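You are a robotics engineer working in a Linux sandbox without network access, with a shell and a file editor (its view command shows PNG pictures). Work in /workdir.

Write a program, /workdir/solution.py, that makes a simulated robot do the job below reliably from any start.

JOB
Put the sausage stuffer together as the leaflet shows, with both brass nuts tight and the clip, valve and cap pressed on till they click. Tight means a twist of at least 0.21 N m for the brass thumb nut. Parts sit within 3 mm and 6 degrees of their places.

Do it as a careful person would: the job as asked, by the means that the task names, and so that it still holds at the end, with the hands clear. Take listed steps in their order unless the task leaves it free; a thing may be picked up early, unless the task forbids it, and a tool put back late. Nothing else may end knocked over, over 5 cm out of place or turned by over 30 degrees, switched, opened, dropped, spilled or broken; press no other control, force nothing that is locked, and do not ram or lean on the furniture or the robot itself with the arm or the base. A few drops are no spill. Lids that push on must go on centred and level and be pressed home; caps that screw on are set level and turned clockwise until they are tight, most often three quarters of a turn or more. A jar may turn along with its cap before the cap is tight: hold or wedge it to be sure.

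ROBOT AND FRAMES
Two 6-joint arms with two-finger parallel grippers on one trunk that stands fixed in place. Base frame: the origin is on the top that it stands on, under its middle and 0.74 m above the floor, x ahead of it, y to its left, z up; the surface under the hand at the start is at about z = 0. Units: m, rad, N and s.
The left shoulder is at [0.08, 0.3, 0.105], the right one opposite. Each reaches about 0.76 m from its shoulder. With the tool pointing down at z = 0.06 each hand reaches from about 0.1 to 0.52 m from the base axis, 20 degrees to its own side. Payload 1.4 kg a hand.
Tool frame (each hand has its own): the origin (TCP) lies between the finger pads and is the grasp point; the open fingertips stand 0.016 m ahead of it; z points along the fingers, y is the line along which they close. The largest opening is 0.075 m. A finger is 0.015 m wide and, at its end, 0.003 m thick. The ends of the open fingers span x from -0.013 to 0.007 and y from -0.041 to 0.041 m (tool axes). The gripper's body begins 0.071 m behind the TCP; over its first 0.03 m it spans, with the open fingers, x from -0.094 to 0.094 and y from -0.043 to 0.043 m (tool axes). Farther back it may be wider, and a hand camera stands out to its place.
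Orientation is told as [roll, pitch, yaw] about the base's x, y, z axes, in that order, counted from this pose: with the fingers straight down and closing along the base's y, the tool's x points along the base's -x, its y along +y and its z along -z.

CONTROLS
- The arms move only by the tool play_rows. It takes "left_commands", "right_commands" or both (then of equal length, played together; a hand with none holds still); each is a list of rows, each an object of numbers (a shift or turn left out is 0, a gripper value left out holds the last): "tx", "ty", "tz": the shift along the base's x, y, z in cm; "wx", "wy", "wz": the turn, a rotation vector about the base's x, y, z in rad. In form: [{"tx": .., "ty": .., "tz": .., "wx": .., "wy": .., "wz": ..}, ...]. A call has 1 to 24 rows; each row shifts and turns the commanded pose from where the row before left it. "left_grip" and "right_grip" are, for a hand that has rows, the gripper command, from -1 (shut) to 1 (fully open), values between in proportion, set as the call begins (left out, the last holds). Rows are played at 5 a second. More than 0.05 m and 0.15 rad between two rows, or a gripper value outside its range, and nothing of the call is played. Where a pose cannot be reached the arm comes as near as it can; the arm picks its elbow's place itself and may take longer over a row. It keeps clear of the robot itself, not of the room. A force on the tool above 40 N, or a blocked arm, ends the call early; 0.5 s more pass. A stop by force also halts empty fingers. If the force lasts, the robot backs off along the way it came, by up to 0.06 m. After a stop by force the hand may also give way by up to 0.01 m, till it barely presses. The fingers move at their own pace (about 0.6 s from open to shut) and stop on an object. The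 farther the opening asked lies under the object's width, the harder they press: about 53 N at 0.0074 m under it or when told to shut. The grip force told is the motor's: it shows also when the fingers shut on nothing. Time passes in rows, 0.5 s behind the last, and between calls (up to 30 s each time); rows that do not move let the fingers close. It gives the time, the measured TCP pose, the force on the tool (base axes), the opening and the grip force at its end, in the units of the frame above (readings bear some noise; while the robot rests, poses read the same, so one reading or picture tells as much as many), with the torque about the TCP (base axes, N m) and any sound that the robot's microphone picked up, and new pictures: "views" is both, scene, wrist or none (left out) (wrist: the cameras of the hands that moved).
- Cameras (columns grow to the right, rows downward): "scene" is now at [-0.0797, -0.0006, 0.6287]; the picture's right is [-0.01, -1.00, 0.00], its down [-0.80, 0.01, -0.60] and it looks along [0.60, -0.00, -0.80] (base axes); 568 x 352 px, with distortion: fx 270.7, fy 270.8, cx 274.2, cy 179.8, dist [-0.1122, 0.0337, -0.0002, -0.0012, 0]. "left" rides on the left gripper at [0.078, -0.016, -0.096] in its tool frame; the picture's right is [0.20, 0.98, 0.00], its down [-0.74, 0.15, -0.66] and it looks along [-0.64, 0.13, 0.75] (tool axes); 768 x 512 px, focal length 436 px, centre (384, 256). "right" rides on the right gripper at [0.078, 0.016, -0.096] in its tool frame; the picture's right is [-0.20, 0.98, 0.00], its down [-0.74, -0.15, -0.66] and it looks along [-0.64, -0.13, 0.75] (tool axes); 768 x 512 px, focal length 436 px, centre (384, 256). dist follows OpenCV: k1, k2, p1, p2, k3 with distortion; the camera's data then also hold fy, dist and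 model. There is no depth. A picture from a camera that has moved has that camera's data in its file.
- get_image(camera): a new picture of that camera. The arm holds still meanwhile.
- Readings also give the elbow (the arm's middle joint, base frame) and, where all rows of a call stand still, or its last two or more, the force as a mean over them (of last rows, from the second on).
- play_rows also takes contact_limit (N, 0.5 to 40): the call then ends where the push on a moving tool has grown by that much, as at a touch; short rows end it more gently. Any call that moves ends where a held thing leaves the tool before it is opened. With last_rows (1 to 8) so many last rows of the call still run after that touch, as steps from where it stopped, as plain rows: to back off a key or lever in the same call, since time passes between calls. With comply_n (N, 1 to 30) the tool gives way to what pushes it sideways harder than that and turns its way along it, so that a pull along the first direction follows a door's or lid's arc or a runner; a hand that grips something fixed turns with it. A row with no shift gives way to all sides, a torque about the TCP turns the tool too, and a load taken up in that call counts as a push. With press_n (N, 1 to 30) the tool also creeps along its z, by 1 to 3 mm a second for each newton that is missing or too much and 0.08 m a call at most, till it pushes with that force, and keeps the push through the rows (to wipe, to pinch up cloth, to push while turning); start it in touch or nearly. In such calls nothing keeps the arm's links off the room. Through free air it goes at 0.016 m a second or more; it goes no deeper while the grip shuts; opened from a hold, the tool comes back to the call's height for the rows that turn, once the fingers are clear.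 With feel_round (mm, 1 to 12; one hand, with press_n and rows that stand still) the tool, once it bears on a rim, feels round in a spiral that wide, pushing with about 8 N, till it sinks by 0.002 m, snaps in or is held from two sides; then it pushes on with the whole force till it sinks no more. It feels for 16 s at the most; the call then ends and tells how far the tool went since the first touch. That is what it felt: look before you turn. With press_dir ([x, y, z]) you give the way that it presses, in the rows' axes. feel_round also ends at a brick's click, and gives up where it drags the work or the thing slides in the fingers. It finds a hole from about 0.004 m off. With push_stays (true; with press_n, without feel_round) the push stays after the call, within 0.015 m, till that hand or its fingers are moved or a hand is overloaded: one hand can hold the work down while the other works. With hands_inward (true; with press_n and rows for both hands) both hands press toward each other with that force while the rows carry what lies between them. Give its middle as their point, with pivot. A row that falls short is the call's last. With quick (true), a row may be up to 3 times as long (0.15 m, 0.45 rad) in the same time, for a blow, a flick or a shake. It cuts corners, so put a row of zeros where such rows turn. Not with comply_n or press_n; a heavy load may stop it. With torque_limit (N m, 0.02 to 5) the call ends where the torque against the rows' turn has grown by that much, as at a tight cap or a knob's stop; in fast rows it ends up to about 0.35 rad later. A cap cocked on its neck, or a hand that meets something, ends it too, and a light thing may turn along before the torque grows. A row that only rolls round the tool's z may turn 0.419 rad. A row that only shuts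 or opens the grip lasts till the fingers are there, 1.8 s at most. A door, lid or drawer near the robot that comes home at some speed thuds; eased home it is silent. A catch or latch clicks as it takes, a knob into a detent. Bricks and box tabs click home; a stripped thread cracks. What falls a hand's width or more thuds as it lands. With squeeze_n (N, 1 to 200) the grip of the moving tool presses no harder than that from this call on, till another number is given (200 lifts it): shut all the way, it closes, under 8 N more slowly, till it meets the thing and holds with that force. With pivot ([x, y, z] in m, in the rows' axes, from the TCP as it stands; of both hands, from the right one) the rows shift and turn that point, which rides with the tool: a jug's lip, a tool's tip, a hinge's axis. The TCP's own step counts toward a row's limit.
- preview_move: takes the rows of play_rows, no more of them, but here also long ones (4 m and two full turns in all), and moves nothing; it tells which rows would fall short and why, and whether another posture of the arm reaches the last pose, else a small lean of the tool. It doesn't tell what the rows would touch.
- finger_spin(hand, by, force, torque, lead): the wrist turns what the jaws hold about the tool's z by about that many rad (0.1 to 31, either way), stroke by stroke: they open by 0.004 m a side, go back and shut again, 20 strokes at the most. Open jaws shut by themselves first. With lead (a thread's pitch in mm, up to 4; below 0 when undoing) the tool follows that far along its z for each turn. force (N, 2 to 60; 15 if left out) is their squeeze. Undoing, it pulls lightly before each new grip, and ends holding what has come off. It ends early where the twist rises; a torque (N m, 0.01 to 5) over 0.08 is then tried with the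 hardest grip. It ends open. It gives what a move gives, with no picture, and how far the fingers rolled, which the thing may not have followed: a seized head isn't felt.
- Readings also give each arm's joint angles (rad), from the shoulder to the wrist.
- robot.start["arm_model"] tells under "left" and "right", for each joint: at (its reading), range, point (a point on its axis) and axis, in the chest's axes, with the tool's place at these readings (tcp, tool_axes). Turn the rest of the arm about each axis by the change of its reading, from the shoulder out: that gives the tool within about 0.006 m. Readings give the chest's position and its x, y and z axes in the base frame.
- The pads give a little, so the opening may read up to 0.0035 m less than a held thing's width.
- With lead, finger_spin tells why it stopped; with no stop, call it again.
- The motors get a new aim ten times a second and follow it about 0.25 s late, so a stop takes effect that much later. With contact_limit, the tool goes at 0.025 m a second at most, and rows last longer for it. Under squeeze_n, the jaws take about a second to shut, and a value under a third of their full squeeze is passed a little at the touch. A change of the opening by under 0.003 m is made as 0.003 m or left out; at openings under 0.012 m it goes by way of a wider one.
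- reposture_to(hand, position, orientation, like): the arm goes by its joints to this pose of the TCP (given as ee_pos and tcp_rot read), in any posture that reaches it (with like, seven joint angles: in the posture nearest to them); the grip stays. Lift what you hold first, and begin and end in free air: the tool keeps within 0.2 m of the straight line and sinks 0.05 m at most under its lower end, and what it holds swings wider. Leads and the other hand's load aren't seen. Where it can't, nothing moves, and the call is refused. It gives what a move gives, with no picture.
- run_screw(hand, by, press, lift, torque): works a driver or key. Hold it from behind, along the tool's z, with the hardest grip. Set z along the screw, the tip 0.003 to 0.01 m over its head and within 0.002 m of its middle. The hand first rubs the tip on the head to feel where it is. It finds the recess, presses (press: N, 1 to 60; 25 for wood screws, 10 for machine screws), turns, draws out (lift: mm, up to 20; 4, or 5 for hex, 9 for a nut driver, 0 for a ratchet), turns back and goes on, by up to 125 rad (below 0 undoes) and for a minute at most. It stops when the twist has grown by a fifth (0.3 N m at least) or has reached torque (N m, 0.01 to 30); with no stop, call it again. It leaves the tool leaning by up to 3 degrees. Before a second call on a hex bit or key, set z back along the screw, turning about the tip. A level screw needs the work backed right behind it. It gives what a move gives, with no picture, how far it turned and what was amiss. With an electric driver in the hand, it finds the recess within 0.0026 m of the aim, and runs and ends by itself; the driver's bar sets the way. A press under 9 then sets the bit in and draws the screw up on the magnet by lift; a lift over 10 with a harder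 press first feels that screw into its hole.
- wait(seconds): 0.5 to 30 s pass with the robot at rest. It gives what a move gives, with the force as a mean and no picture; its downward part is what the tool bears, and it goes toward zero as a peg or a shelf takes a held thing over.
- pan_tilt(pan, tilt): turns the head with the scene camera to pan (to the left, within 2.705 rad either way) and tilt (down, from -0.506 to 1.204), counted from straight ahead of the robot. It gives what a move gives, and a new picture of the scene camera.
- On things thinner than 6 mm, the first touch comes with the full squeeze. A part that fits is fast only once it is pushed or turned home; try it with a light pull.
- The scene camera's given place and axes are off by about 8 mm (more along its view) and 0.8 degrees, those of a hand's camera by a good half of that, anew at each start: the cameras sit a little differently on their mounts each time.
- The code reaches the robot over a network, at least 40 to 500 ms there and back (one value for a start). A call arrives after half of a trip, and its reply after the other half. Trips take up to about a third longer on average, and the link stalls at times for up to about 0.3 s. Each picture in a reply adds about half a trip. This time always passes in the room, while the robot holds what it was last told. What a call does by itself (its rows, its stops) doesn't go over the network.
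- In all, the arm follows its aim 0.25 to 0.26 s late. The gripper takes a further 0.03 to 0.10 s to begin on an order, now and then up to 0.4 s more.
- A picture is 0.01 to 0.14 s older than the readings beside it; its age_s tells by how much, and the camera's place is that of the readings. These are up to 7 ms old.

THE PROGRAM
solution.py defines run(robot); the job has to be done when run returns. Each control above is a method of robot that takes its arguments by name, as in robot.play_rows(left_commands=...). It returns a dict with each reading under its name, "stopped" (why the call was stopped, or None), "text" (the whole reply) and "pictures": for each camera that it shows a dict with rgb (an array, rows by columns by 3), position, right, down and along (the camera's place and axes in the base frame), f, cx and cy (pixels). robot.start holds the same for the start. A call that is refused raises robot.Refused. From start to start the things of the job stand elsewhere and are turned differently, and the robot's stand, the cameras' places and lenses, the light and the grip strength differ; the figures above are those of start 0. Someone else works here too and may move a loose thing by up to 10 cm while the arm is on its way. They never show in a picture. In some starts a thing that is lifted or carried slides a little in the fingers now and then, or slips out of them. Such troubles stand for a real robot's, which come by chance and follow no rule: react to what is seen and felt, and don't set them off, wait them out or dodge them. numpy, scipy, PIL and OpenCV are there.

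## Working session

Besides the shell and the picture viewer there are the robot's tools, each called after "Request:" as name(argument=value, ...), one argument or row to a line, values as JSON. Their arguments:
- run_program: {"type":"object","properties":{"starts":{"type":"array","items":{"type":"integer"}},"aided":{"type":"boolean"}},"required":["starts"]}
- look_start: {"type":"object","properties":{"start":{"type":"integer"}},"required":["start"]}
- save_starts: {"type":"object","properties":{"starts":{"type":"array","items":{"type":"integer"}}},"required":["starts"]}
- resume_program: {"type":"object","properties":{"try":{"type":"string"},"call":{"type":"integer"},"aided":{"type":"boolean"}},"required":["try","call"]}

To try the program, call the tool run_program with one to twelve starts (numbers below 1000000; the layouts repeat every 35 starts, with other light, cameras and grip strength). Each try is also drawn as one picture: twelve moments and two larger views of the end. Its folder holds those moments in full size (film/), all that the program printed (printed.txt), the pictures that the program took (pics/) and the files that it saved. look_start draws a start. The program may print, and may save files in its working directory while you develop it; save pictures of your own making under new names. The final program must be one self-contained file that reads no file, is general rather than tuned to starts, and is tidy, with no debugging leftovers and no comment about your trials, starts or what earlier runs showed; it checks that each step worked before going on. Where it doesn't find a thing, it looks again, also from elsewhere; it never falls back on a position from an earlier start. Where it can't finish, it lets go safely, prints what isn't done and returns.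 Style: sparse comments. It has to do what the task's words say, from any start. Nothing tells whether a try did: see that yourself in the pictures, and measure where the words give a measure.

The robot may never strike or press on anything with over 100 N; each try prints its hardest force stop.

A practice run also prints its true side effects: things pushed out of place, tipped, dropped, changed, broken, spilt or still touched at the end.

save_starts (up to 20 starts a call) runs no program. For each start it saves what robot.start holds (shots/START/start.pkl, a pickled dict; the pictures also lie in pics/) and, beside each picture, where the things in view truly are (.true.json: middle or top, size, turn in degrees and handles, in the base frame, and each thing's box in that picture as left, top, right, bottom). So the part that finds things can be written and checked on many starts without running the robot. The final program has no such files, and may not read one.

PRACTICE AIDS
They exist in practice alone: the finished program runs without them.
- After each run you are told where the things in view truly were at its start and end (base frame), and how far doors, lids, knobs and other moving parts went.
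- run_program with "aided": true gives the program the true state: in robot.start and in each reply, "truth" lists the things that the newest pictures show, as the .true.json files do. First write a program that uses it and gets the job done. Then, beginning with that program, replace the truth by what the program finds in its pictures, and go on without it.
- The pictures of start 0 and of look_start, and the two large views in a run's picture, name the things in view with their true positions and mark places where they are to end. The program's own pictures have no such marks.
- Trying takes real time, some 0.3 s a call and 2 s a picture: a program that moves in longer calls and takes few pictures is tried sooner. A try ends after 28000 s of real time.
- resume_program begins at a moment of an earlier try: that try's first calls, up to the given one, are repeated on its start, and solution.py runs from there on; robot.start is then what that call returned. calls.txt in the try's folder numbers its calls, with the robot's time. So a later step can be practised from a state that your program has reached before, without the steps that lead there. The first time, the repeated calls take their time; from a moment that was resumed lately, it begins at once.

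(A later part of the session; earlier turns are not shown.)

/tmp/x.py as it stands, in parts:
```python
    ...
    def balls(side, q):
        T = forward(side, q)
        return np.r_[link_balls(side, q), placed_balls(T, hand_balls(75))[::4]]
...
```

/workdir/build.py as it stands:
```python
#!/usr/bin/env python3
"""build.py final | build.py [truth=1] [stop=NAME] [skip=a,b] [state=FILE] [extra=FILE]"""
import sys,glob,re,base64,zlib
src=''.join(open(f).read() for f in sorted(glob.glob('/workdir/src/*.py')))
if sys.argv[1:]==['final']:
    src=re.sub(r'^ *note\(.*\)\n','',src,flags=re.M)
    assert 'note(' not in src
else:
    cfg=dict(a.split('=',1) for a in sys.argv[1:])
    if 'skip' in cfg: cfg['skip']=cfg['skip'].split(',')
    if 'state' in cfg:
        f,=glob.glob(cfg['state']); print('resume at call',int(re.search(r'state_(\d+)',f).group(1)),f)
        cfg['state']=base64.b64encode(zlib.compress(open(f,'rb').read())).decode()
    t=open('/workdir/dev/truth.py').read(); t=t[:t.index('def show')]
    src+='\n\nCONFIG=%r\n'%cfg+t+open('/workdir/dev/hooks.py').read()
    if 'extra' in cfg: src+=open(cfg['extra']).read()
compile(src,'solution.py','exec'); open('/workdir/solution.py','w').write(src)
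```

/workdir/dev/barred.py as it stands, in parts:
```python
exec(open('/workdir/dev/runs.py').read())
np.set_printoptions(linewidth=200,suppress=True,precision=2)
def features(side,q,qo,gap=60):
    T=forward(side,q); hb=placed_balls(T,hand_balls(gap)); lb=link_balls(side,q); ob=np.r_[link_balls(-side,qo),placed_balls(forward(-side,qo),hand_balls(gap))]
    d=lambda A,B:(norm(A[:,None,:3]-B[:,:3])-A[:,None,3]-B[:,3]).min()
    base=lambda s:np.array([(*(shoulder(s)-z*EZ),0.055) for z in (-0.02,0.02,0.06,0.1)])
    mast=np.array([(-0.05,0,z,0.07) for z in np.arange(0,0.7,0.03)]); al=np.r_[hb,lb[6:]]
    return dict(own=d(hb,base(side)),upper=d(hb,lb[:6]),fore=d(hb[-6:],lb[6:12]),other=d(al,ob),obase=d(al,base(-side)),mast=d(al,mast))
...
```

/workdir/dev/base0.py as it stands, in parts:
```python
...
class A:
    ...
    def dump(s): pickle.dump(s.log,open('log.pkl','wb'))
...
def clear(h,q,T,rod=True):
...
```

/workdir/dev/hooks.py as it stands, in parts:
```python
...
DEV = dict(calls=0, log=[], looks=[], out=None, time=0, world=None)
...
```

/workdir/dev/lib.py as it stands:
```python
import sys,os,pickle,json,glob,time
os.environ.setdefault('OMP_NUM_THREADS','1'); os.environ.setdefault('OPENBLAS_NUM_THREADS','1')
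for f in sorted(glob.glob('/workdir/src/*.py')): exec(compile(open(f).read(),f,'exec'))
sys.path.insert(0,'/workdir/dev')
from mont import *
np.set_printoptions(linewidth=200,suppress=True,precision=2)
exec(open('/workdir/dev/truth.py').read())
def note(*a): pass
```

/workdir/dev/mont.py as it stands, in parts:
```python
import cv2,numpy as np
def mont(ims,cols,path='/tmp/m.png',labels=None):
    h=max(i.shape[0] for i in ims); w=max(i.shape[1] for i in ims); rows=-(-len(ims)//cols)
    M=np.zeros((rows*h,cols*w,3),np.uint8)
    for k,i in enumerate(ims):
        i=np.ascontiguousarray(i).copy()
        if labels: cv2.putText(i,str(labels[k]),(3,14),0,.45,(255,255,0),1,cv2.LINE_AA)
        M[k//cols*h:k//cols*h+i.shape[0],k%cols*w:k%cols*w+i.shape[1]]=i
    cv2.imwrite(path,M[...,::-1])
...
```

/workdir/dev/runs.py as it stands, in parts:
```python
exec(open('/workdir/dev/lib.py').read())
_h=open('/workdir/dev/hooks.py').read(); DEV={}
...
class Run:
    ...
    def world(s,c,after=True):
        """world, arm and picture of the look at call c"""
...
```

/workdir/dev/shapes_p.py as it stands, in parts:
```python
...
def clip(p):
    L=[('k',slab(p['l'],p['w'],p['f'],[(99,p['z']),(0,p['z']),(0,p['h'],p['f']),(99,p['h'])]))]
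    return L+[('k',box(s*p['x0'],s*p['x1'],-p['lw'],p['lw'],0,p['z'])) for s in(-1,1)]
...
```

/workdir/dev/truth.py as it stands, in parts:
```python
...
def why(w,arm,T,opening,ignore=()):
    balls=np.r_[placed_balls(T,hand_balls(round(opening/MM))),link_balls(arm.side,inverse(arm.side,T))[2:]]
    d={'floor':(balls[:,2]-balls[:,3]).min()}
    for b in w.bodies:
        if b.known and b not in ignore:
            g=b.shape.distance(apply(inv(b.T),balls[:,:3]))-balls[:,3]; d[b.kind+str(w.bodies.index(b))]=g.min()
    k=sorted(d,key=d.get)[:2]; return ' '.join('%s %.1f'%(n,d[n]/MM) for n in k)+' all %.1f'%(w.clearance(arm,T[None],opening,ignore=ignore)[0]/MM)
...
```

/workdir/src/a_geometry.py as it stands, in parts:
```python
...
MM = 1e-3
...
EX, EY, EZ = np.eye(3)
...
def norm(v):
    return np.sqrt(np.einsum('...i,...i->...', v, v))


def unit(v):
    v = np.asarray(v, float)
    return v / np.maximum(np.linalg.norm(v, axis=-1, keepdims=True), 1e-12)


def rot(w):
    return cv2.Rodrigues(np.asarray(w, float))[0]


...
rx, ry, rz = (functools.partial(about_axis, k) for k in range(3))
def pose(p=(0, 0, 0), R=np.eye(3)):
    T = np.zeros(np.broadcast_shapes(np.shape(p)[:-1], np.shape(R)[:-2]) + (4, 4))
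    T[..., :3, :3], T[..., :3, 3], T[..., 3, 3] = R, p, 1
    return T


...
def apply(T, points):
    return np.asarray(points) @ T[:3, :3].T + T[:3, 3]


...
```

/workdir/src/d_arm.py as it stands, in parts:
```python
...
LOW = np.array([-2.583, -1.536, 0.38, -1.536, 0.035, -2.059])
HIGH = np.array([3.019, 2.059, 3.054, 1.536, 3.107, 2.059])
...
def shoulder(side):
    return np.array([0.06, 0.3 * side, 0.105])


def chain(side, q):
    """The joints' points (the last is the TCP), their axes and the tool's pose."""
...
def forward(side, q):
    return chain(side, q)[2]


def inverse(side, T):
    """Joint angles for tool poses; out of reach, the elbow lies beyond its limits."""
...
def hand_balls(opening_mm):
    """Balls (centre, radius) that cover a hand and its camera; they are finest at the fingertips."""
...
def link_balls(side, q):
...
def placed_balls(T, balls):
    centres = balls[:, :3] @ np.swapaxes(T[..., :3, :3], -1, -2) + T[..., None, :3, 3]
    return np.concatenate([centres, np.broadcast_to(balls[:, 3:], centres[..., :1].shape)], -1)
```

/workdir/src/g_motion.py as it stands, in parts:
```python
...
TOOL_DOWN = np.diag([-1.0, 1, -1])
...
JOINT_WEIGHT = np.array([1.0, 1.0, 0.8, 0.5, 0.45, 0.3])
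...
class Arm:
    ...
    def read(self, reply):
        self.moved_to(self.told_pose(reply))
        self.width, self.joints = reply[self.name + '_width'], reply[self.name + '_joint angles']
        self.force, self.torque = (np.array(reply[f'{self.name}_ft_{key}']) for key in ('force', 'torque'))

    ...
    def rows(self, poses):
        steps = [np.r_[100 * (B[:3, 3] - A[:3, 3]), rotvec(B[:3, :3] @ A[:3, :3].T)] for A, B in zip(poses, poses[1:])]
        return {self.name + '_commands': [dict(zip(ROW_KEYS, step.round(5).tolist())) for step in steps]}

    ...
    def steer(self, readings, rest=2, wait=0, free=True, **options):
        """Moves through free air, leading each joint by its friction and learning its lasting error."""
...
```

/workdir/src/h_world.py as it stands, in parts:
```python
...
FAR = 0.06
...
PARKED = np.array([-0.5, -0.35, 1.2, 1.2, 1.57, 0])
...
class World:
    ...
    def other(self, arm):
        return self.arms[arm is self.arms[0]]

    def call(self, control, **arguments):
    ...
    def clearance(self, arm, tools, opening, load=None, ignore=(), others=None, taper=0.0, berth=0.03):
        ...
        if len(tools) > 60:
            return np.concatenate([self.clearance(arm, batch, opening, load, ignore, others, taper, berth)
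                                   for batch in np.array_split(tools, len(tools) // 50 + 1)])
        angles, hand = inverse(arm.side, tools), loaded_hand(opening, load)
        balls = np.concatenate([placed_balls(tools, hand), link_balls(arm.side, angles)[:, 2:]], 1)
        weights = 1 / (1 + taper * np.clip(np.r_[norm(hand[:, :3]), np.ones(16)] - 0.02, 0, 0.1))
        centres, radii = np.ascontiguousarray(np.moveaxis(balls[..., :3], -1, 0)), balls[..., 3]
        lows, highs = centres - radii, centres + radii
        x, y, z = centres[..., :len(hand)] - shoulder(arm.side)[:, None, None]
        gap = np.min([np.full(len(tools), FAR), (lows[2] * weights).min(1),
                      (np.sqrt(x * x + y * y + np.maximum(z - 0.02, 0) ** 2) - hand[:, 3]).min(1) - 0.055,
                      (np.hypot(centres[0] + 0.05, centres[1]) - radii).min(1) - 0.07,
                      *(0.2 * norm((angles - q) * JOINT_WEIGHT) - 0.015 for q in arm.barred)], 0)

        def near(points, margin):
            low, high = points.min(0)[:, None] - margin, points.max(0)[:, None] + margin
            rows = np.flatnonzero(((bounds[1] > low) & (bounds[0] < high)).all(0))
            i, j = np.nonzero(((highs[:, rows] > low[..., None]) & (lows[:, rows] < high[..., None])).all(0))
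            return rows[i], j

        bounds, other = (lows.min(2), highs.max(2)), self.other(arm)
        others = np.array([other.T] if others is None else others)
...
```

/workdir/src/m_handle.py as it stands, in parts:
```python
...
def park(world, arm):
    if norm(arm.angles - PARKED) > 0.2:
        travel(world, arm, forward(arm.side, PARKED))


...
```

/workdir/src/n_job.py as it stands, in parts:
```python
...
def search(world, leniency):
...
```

```bash
cd /workdir && cat > dev/x_guard.py <<'E'


def survey(world):
    DEV['world'] = world
    rng, data = np.random.default_rng(int(world.arms[0].q[0] * 1e6) % 1000 + int(world.head.local[0, 3] * 1e6) % 1000), []
    for arm in world.arms:
        park(world, arm)
    for arm in world.arms:
        arm.steer(np.linspace(arm.q, np.array([0.5, -0.3, 1.3, 1.0, 1.57, 0]), 16))
        for n in range(450):
            while True:
                p = rng.uniform((0.03, -0.3, 0.0), (0.33, 0.52, 0.25 if n % 3 == 0 else 0.08)) * (1, arm.side, 1)
                R = rot(np.r_[rng.normal(0, 0.5, 2), 0]) @ rz(rng.uniform(-np.pi, np.pi)) @ TOOL_DOWN
                q = inverse(arm.side, pose(p, R))
                if (q > LOW + 0.03).all() and (q < HIGH - 0.03).all() and placed_balls(pose(p, R), hand_balls(40))[:, 2].min() > 0:
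                    break
            up = inverse(arm.side, pose(p + 0.15 * EZ + 0.08 * unit(p - shoulder(arm.side)), R))
            up = np.clip(up, LOW + 0.03, HIGH - 0.03)
            qs = np.r_[np.linspace(arm.aim, up, 9)[:-1], np.linspace(up, q, 17)]
            try:
                text = world.call('preview_move', **arm.rows(forward(arm.side, qs)))['text']
            except Trouble as t:
                continue
            data.append((arm.side, qs, world.other(arm).q, arm.width, text))
            DEV['log'].clear()
        park(world, arm)
        arm.steer(np.linspace(arm.q, PARKED, 8))
    pickle.dump(data, open('guard.pkl', 'wb'))
    raise KeyboardInterrupt
E
./build.py extra=dev/x_guard.py
```

```text
(no output)
```

Request:
run_program(
  starts=[12],
  aided=true,
)

```text
start 12: the program ran to its end; ended at 241 s after 912 calls; force stops 0; side effects: none; picture: runs/030_start12/film.png
truly, at the start (base frame, m): stuffer frame middle [0.345, 0.057, 0.086], turned -89.0 degrees; drip pan middle [0.388, 0.44, 0.007], turned -89.0 degrees; filled barrel middle [0.425, 0.221, 0.048], turned -92.0 degrees; stuffing horn middle [0.271, 0.289, 0.012], turned -89.0 degrees; piston middle [0.481, 0.39, 0.018], turned -8.0 degrees; gear yoke middle [0.286, -0.17, 0.023], turned -19.0 degrees; toothed rod middle [0.444, -0.099, 0.075], turned -83.0 degrees; crank middle [0.207, -0.305, 0.01], turned 164.0 degrees; horn clip middle [0.315, 0.374, 0.009], turned 25.0 degrees; air valve middle [0.377, -0.269, 0.007], turned -173.0 degrees; brass thumb nut middle [0.322, -0.311, 0.009], turned 77.0 degrees; brass thumb nut middle [0.451, -0.192, 0.019], turned -19.0 degrees; rod cap middle [0.491, -0.253, 0.021], turned 58.0 degrees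; parts board middle [0.457, -0.203, 0.017], turned -83.0 degrees; drying arm middle [0.398, -0.497, 0.019], turned -90.0 degrees; drying arm middle [0.438, -0.497, 0.019], turned -90.0 degrees
truly, at the end (base frame, m): stuffer frame middle [0.345, 0.057, 0.086], turned -89.0 degrees; drip pan middle [0.388, 0.44, 0.007], turned -89.0 degrees; filled barrel middle [0.425, 0.221, 0.048], turned -92.0 degrees; stuffing horn middle [0.271, 0.289, 0.012], turned -89.0 degrees; piston middle [0.481, 0.39, 0.018], turned -8.0 degrees; gear yoke middle [0.286, -0.17, 0.023], turned -19.0 degrees; toothed rod middle [0.444, -0.099, 0.075], turned -83.0 degrees; crank middle [0.207, -0.305, 0.01], turned 164.0 degrees; horn clip middle [0.315, 0.374, 0.009], turned 25.0 degrees; air valve middle [0.377, -0.269, 0.007], turned -173.0 degrees; brass thumb nut middle [0.322, -0.311, 0.009], turned 77.0 degrees; brass thumb nut middle [0.451, -0.192, 0.019], turned -19.0 degrees; rod cap middle [0.491, -0.253, 0.021], turned 58.0 degrees; drying arm middle [0.278, -0.497, 0.019], turned -90.0 degrees; drying arm middle [0.318, -0.497, 0.019], turned -90.0 degrees; drying arm middle [0.358, -0.497, 0.019], turned -90.0 degrees
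calls 912 robot 240s real 278s cpu 5s MB 186
```

```bash
cd /workdir; cat > dev/guardfit.py <<'E'
exec(open('/workdir/dev/barred.py').read().split('rows=[]')[0])
import collections
D=pickle.load(open('/workdir/runs/030_start12/guard.pkl','rb')); bad=[]; good=[]; why=collections.Counter()
for side,qs,qo,width,text in D:
    m=re.search(r'\(row (\d+): ([^;]*)',text); why[m[2] if m else 'ok']+=1
    k=int(m[1]) if m else 25
    if m and 'meet' in m[2]: bad.append((side,qs[k],qo))
    good+=[(side,qs[j],qo) for j in (k-1,k-3) if j>4]
print(why)
def F(L): return np.array([list(features(s,q,qo,75).values()) for s,q,qo in L])/MM
fb,fg=F(bad),F(good); names=list(features(*bad[0]))
pickle.dump((bad,good,fb,fg),open('/tmp/guard.pkl','wb'))
print(names); print('good percentiles'); print(np.percentile(fg,[0,1,3,10],axis=0).round())
E
python3 dev/guardfit.py; python3 - <<'E'
import pickle,numpy as np
import matplotlib; matplotlib.use('Agg'); import matplotlib.pyplot as P
bad,good,fb,fg=pickle.load(open('/tmp/guard.pkl','rb')); f,a=P.subplots(1,3,figsize=(16,5.5))
for ax,(i,j) in zip(a,((0,1),(5,4),(0,5))):
    ax.plot(fg[:,i],fg[:,j],'g.',ms=3); ax.plot(fb[:,i],fb[:,j],'r.',ms=4); n=['own','upper','fore','other','obase','mast']; ax.set_xlabel(n[i]); ax.set_ylabel(n[j]); ax.grid(); ax.set_xlim(-40,150); ax.set_ylim(-40,150)
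P.tight_layout(); P.savefig('/tmp/m.png',dpi=80)
E
```

```text
Counter({'ok': 612, "the arm would meet the robot's body": 223, 'the arm would meet the other arm': 65})
['own', 'upper', 'fore', 'other', 'obase', 'mast']
good percentiles
[[-47. -43.  34. -14.  -8. -93.]
 [-15. -18.  49.  22.  25. -48.]
 [ -2.  -8.  56.  40.  46. -15.]
 [ 13.   4.  71. 104. 115.  29.]]Traceback (most recent call last):
  File "<stdin>", line 2, in <module>
ModuleNotFoundError: No module named 'matplotlib'
```

```bash
cd /workdir && cat > /tmp/g2.py <<'E'
exec(open('/workdir/dev/runs.py').read())
np.set_printoptions(linewidth=200,suppress=True,precision=2)
D=pickle.load(open('/workdir/runs/030_start12/guard.pkl','rb')); S=[]
for side,qs,qo,width,text in D:
    m=re.search(r'\(row (\d+): ([^;]*)',text); k=int(m[1]) if m else 25
    if m: S.append((side,qs[k],qo,1+('other' in m[2])))
    S+=[(side,qs[j],qo,0) for j in (k-1,k-3) if j>4]
S=[(s,q,qo,y) for s,q,qo,y in S]; y=np.array([s[3] for s in S]); Q=np.array([s[1] for s in S]); side=np.array([s[0] for s in S])
T=forward(1,Q); P=chain(1,Q)[0]
print(T[:3,:3,3])
im=np.full((700,1500,3),255,np.uint8)
for col,(pt,lab) in enumerate(((T[:,:3,3],'tcp'),(apply(T,np.array([-.044,0,-.1])) if 0 else T[:,:3,3]+T[:,:3,:3]@np.array([-.044,0,-.09]),'hand'),(P[:,3],'wrist'))):
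    f=lambda p:(int(col*500+150+p[0]*800),int(450-p[1]*800))
    for c in ((0,0),(.06,.3),(.06,-.3)): cv2.circle(im,f(c),44,(0,0,0),1)
    for k in np.argsort(y): cv2.circle(im,f(pt[k]),2,((0,170,0),(0,0,255),(255,0,0))[y[k]],-1)
    cv2.putText(im,lab,(col*500+10,20),0,.7,(0,0,0))
cv2.imwrite('/tmp/m.png',im); pickle.dump(S,open('/tmp/guardS.pkl','wb'))
E
python3 /tmp/g2.py
```

```text
[[ 0.11 -0.18  0.05]
 [ 0.17 -0.17  0.11]
 [ 0.18  0.52  0.06]]
```

View /tmp/m.png

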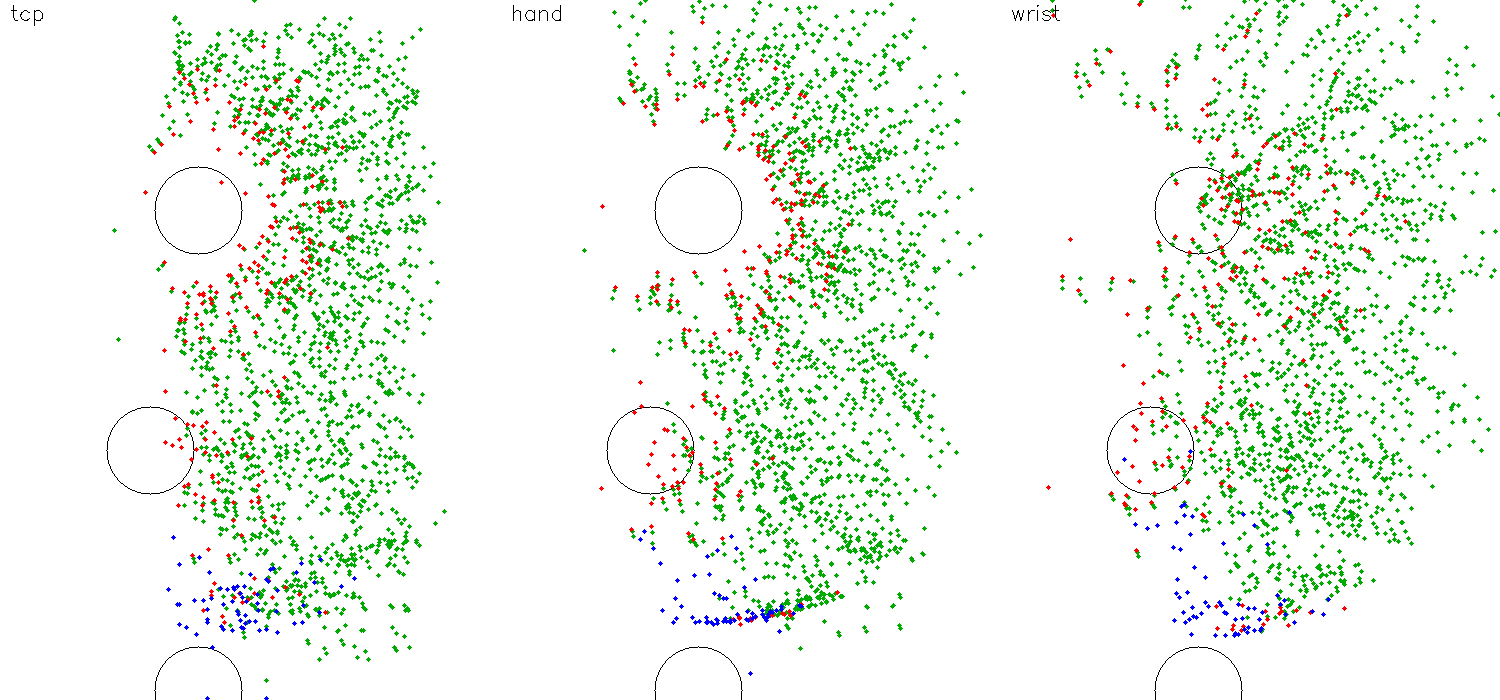

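```bash
cd /workdir && cat > /tmp/g3.py <<'E'
exec(open('/workdir/dev/runs.py').read())
from scipy.optimize import differential_evolution as DE
np.set_printoptions(linewidth=200,suppress=True,precision=3)
S=pickle.load(open('/tmp/guardS.pkl','rb')); y=np.array([s[3] for s in S]); Q=np.array([s[1] for s in S]); QO=np.array([s[2] for s in S])
H=hand_balls(75); grp=np.where(H[:,3]>.015,2,np.where(H[:,3]>.005,1,0)); keep=(grp>0)|(np.arange(len(H))%6==0); H,grp=H[keep],grp[keep]
T=forward(1,Q); B=placed_balls(T,H); L=link_balls(1,Q); sh=shoulder(1)
def seg(B,a,b):
    d=b-a; t=np.clip(((B[...,:3]-a[:,None])*d[:,None]).sum(-1)/(d*d).sum(-1)[:,None],0,1); return norm(B[...,:3]-a[:,None]-t[...,None]*d[:,None])-B[...,3]
P=chain(1,Q)[0]
near=(norm(T[:,:2,3]-sh[:2])<.25)&(T[:,1,3]>.12)&(y<2)
def fit(name,fn,bounds,sel):
    t=y[sel]>0
    def loss(p):
        g=fn(p,sel); return np.mean(np.where(t,3,1)/(1+np.exp(np.clip(-np.where(t,g,-g)/.003,-50,50))))
    r=DE(loss,bounds,seed=1,maxiter=40,popsize=8,tol=1e-4); g=fn(r.x,sel)
    print(name,r.x,'bad',t.sum(),'missed',(g[t]>0).sum(),'good',(~t).sum(),'false',(g[~t]<0).sum(),'worst',np.sort(g[t])[-5:],np.sort(g[~t])[:5],flush=True)
U=np.stack([seg(B,P[:,1],P[:,2])[:,grp==k].min(1) for k in range(3)],1)
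rad=norm((B[...,:3]-sh)[...,:2]); hz=B[...,2]-sh[2]
def own(p,s):
    base=(np.sqrt(rad[s]**2+np.maximum(hz[s]-p[0],0)**2)-H[:,3]-p[1]-p[3]*(grp==2)-p[4]*(grp==0)).min(1)
    return np.minimum(base,(U[s]-p[2]-np.array([p[4],0,p[3]])).min(1))
fit('own h,r,upper,cam,finger',own,[(-.1,.05),(.03,.1),(.02,.08),(-.06,.03),(-.03,.03)],near)
A=np.concatenate([B,L[:,6:]],1); ga=np.r_[grp,[3]*12]
mid=(T[:,1,3]<.12)&(y<2)&(T[:,1,3]>-.12)
def trunk(p,s):
    x,yy,z,r=np.moveaxis(A[s],-1,0); m=p[5]*(ga==2)+p[6]*(ga==3)
    low=np.sqrt(np.maximum(x-p[0],0)**2+np.maximum(z-p[1],0)**2)
    mast=np.hypot(np.maximum(x-p[2],0),np.maximum(abs(yy)-p[3],0))
    return (np.minimum(low-.02,mast-p[4])-r-m).min(1)
fit('trunk barx,barz,mastx,masty,mastr,cam,link',trunk,[(-.05,.06),(0,.15),(-.15,.05),(0,.1),(.01,.1),(-.06,.03),(-.03,.03)],mid)
O=np.concatenate([link_balls(-1,QO),placed_balls(forward(-1,QO),H[grp>0])],1); sh2=shoulder(-1)
far=(T[:,1,3]<-.12)
DO=np.array([(norm(a[:,None,:3]-o[:,:3])-a[:,None,3]-o[:,3]).min(1) if f else np.zeros(len(a)) for a,o,f in zip(A,O,far)])
def other(p,s):
    x,yy,z,r=np.moveaxis(A[s]-np.r_[sh2,0],-1,0); m=p[3]*(ga==2)+p[4]*(ga==0)
    return (np.minimum(np.sqrt(x*x+yy*yy+np.maximum(z-p[0],0)**2)-r-p[1],DO[s]-p[2])-m).min(1)
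fit('other h,r,berth,cam,finger',other,[(-.1,.05),(.03,.14),(-.02,.08),(-.06,.03),(-.03,.03)],far)
E
python3 /tmp/g3.py
```

```text
own h,r,upper,cam,finger [-0.051  0.076  0.051 -0.003 -0.002] bad 157 missed 21 good 800 false 139 worst [0.02  0.023 0.023 0.029 0.036] [-0.042 -0.032 -0.032 -0.031 -0.03 ]
trunk barx,barz,mastx,masty,mastr,cam,link [-0.018  0.018 -0.013  0.     0.037 -0.013 -0.013] bad 46 missed 5 good 554 false 56 worst [0.002 0.004 0.009 0.01  0.104] [-0.057 -0.057 -0.056 -0.051 -0.047]
other h,r,berth,cam,finger [-0.078  0.084  0.017  0.015 -0.006] bad 84 missed 7 good 204 false 14 worst [0.017 0.022 0.045 0.05  0.062] [-0.031 -0.018 -0.018 -0.015 -0.014]
```

```bash
cd /workdir && python3 - <<'E'
import sys; sys.path.insert(0,'dev'); from sub import *
sub('src/h_world.py',
'''        x, y, z = centres[..., :len(hand)] - shoulder(arm.side)[:, None, None]
        gap = np.min([np.full(len(tools), FAR), (lows[2] * weights).min(1),
                      (np.sqrt(x * x + y * y + np.maximum(z - 0.02, 0) ** 2) - hand[:, 3]).min(1) - 0.055,
                      (np.hypot(centres[0] + 0.05, centres[1]) - radii).min(1) - 0.07,
                      *(0.2 * norm((angles - q) * JOINT_WEIGHT) - 0.015 for q in arm.barred)], 0)
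''','''        guard = guard_gap(arm.side, angles, balls[:, np.r_[:len(hand):8, len(hand) - 130:len(hand)]], balls[:, -12:]) + 0.012
        gap = np.min([np.full(len(tools), FAR), (lows[2] * weights).min(1), np.maximum(0.22 * guard, guard - 0.021),
                      *(0.2 * norm((angles - q) * JOINT_WEIGHT) - 0.02 for q in arm.barred + arm.crowded)], 0)
''')
exec(open('dev/lib.py').read())
H=hand_balls(30); print(len(H),[(r,(H[:,3]==r).sum()) for r in np.unique(H[:,3])])
E
cat src/a_geometry.py | head -90; cat src/e_filter.py
```

```text
826 [(np.float64(0.0), np.int64(312)), (np.float64(0.002), np.int64(226)), (np.float64(0.007), np.int64(282)), (np.float64(0.02), np.int64(6))]
"""Assembles the sausage stuffer: model-based vision, planned grasps and guarded insertions."""
import collections
import functools
import itertools
import re

import cv2
import numpy as np
from scipy import ndimage
from scipy.sparse import csgraph
from scipy.spatial import cKDTree

MM = 1e-3
DEG = np.pi / 180
EX, EY, EZ = np.eye(3)


# ---------------------------------------------------------------- poses

def norm(v):
    return np.sqrt(np.einsum('...i,...i->...', v, v))


def unit(v):
    v = np.asarray(v, float)
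    return v / np.maximum(np.linalg.norm(v, axis=-1, keepdims=True), 1e-12)


def rot(w):
    return cv2.Rodrigues(np.asarray(w, float))[0]


def rotvec(R):
    w = np.array([R[2, 1] - R[1, 2], R[0, 2] - R[2, 0], R[1, 0] - R[0, 1]]) / 2
    angle = np.arctan2(norm(w), (np.trace(R) - 1) / 2)
    return unit(w) * angle if angle < 3 else cv2.Rodrigues(np.array(R))[0].ravel()


def about_axis(k, angle):
    i, j = (k + 1) % 3, (k + 2) % 3
    R = np.zeros(np.shape(angle) + (3, 3))
    R[..., k, k] = 1
    R[..., i, i] = R[..., j, j] = np.cos(angle)
    R[..., j, i] = np.sin(angle)
    R[..., i, j] = -R[..., j, i]
    return R


rx, ry, rz = (functools.partial(about_axis, k) for k in range(3))


def pose(p=(0, 0, 0), R=np.eye(3)):
    T = np.zeros(np.broadcast_shapes(np.shape(p)[:-1], np.shape(R)[:-2]) + (4, 4))
    T[..., :3, :3], T[..., :3, 3], T[..., 3, 3] = R, p, 1
    return T


def inv(T):
    return np.linalg.inv(T)


def apply(T, points):
    return np.asarray(points) @ T[:3, :3].T + T[:3, 3]


def shifted(T, d):
    return pose(T[..., :3, 3] + d, T[..., :3, :3])


def turned(T, w, about):
    R = rot(w)
    return pose(about + R @ (T[:3, 3] - about), R @ T[:3, :3])


def skew(v):
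    return np.array([[0, -v[2], v[1]], [v[2], 0, -v[0]], [-v[1], v[0], 0]])


def arc_factor(w):
    angle, W = max(norm(w), 1e-4), skew(w)
    return np.eye(3) + (1 - np.cos(angle)) / angle ** 2 * W + (angle - np.sin(angle)) / angle ** 3 * W @ W


def nudge(twist):
    return pose(arc_factor(twist[3:]) @ twist[:3], rot(twist[3:]))


def twist_between(A, B):
    """The twist, in A's axes, for which A @ nudge(twist) is B."""
    D = inv(A) @ B


# ---------------------------------------------------------------- what is believed about the world

STATES = 190


class Guess:
    """A pose, with the derivative of its twist by the errors that the filter tracks."""

    def __init__(self, T, J=None):
        self.T, self.J = T, np.zeros((6, STATES)) if J is None else J

    def __matmul__(self, other):
        other = other if isinstance(other, Guess) else Guess(other)
        return Guess(self.T @ other.T, adjoint(inv(other.T)) @ self.J + other.J)

    def inverse(self):
        return Guess(inv(self.T), -adjoint(self.T) @ self.J)


class Filter:
    """One Kalman filter over the arms' calibration and all poses."""

    def __init__(self):
        self.P, self.members, self.used = np.zeros((STATES, STATES)), [], 0

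    def enrol(self, member, covariance):
        member.slot = slice(self.used, self.used + len(covariance))
        self.P[member.slot, member.slot] = covariance
        self.members.append(member)
        self.used = member.slot.stop

    def covariance(self, guess):
        return guess.J @ self.P @ guess.J.T

    def remap(self, slot, rows, noise):
        F = np.eye(STATES)
        F[slot] = rows
        self.P = F @ self.P @ F.T
        self.P[slot, slot] += noise

    def absorb(self, guess, information, pull):
        """Takes in a measurement of a guess's twist, given in information form."""
        cross = self.P @ guess.J.T
        gain = cross @ inv(np.eye(6) + information @ guess.J @ cross)
        self.P -= gain @ information @ cross.T
        self.P = (self.P + self.P.T) / 2
        step = gain @ pull
        for member in self.members:
            member.correct(step[member.slot])

    def tie(self, guess, T, covariance):
        information = inv(covariance)
        self.absorb(guess, information, information @ twist_between(guess.T, T))


class Node:
    """An uncertain pose relative to a parent, or to the base frame."""

    def __init__(self, belief, T, covariance, parent=None):
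        self.belief, self.local, self.parent = belief, T, parent
        belief.enrol(self, covariance)

    def correct(self, step):
        self.local = self.local @ nudge(step)

    def guess(self):
        own = Guess(self.local)
        own.J[:, self.slot] = np.eye(6)
        return self.parent.guess() @ own if self.parent else own

    @property
    def T(self):
        return self.parent.T @ self.local if self.parent else self.local

    def loosen(self, covariance):
        self.belief.P[self.slot, self.slot] += covariance

    def put(self, guess, covariance, parent=None):
        relative = parent.guess().inverse() @ guess if parent else guess
        self.belief.remap(self.slot, relative.J, covariance)
        self.local, self.parent = relative.T, parent

    def rides_on(self, other):
        return self is other or (isinstance(self.parent, Node) and self.parent.rides_on(other)) or self.parent is other


class Calibration:
    """How an arm's true tool pose differs from its readings."""

    OFFSET, PLAY, SAG, BACKLASH, BUILD = slice(0, 6), slice(6, 12), slice(12, 18), slice(18, 24), slice(24, 36)
    PLAY_SIGMA = np.array([0.06, 0.07, 0.09, 0.12, 0.12, 0.15]) * DEG

    def __init__(self, belief, side, q):
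        self.belief, self.side, self.q, self.slack, self.cached = belief, side, q, np.zeros(6), None
        self.values = np.r_[np.zeros(12), 0, 0.05, 0.3, 0.15, 0, 0, 0.08, 0.05, 0.03, 0.02, 0.07, 0.08, np.zeros(12)]
        self.values *= DEG
        belief.enrol(self, np.diag(np.r_[
            np.array([0.6, 0.6, 1.5, 2.2, 2.2, 2.2]) * DEG, self.PLAY_SIGMA,
            np.array([0, 0.05, 0.3, 0.25, 0.3, 0, 0.04, 0.04, 0.04, 0.04, 0.04, 0.04]) * DEG,
            np.array([3, 3, 2, 1.5, 1.5, 1.5, 1.5, 1.5]) * MM, np.array([0.3, 0.3, 0.4, 0.4]) * DEG] ** 2))

    def correct(self, step):
        self.values += step
        self.cached = None

    def slack_at(self, q):
        return np.clip(self.slack + (q - self.q) / (0.1 * DEG), -1, 1)

    def moved_to(self, q):
        self.shake(np.exp(-abs(q - self.q) / 0.3 - norm(q - self.q) / 1.5))
        self.slack, self.q = self.slack_at(q), q

    def shake(self, kept):
        """Forgets part of the joints' play, which changes as they move or take a load."""
        slot = slice(self.slot.start + self.PLAY.start, self.slot.start + self.PLAY.stop)
        kept = np.broadcast_to(kept, 6)
        self.belief.remap(slot, np.eye(STATES)[slot] * kept[:, None], np.diag(self.PLAY_SIGMA ** 2 * (1 - kept ** 2)))
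        self.values[self.PLAY] *= kept
        self.cached = None

    def bend(self):
        """Allows for the joints giving way while the tool bears on something."""
        slot = slice(self.slot.start + self.PLAY.start, self.slot.start + self.PLAY.stop)
        self.belief.P[slot, slot] += np.diag((2 * self.PLAY_SIGMA) ** 2)

    def evaluate(self, q):
        x, slack = self.values, self.slack_at(q)
        load = gravity_torques(*chain(self.side, q)[:2])
        points, axes, T = chain(self.side, q + x[self.OFFSET] + x[self.PLAY] + x[self.SAG] * load
                                - x[self.BACKLASH] * slack)
        shifts = [EX, EY, EZ, *unit(np.diff(points[1:4], axis=0)), *T[:3, :3].T]
        hinges = [*zip(points, axes), (points[0], EX), (points[0], EY), (points[5], T[:3, 0]), (points[5], T[:3, 1])]
        twists = adjoint(inv(T)) @ np.array([np.r_[np.cross(p, a), a] for p, a in hinges]
                                            + [np.r_[d, 0, 0, 0] for d in shifts]).T
        joints, build = twists[:, :6], np.c_[twists[:, 10:], twists[:, 6:10]]
        guess = Guess(T @ nudge(build @ x[self.BUILD]))
        guess.J[:, self.slot] = np.c_[joints, joints, joints * load, -joints * slack, build]
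        return guess

    def guess(self):
        self.cached = self.cached or self.evaluate(self.q)
        return self.cached

    @property
    def T(self):
        return self.guess().T

    def reading_for(self, T):
        wanted, q = inverse(self.side, T), self.q
        for _ in range(4):
            q = q + wanted - inverse(self.side, self.evaluate(q).T)
        return q

    def room(self, q):
        """How far true joint angles are from the nearest limit."""
        q = q - self.values[self.OFFSET]
        return np.minimum(q - LOW - STRETCH, HIGH - q).min(-1)
```

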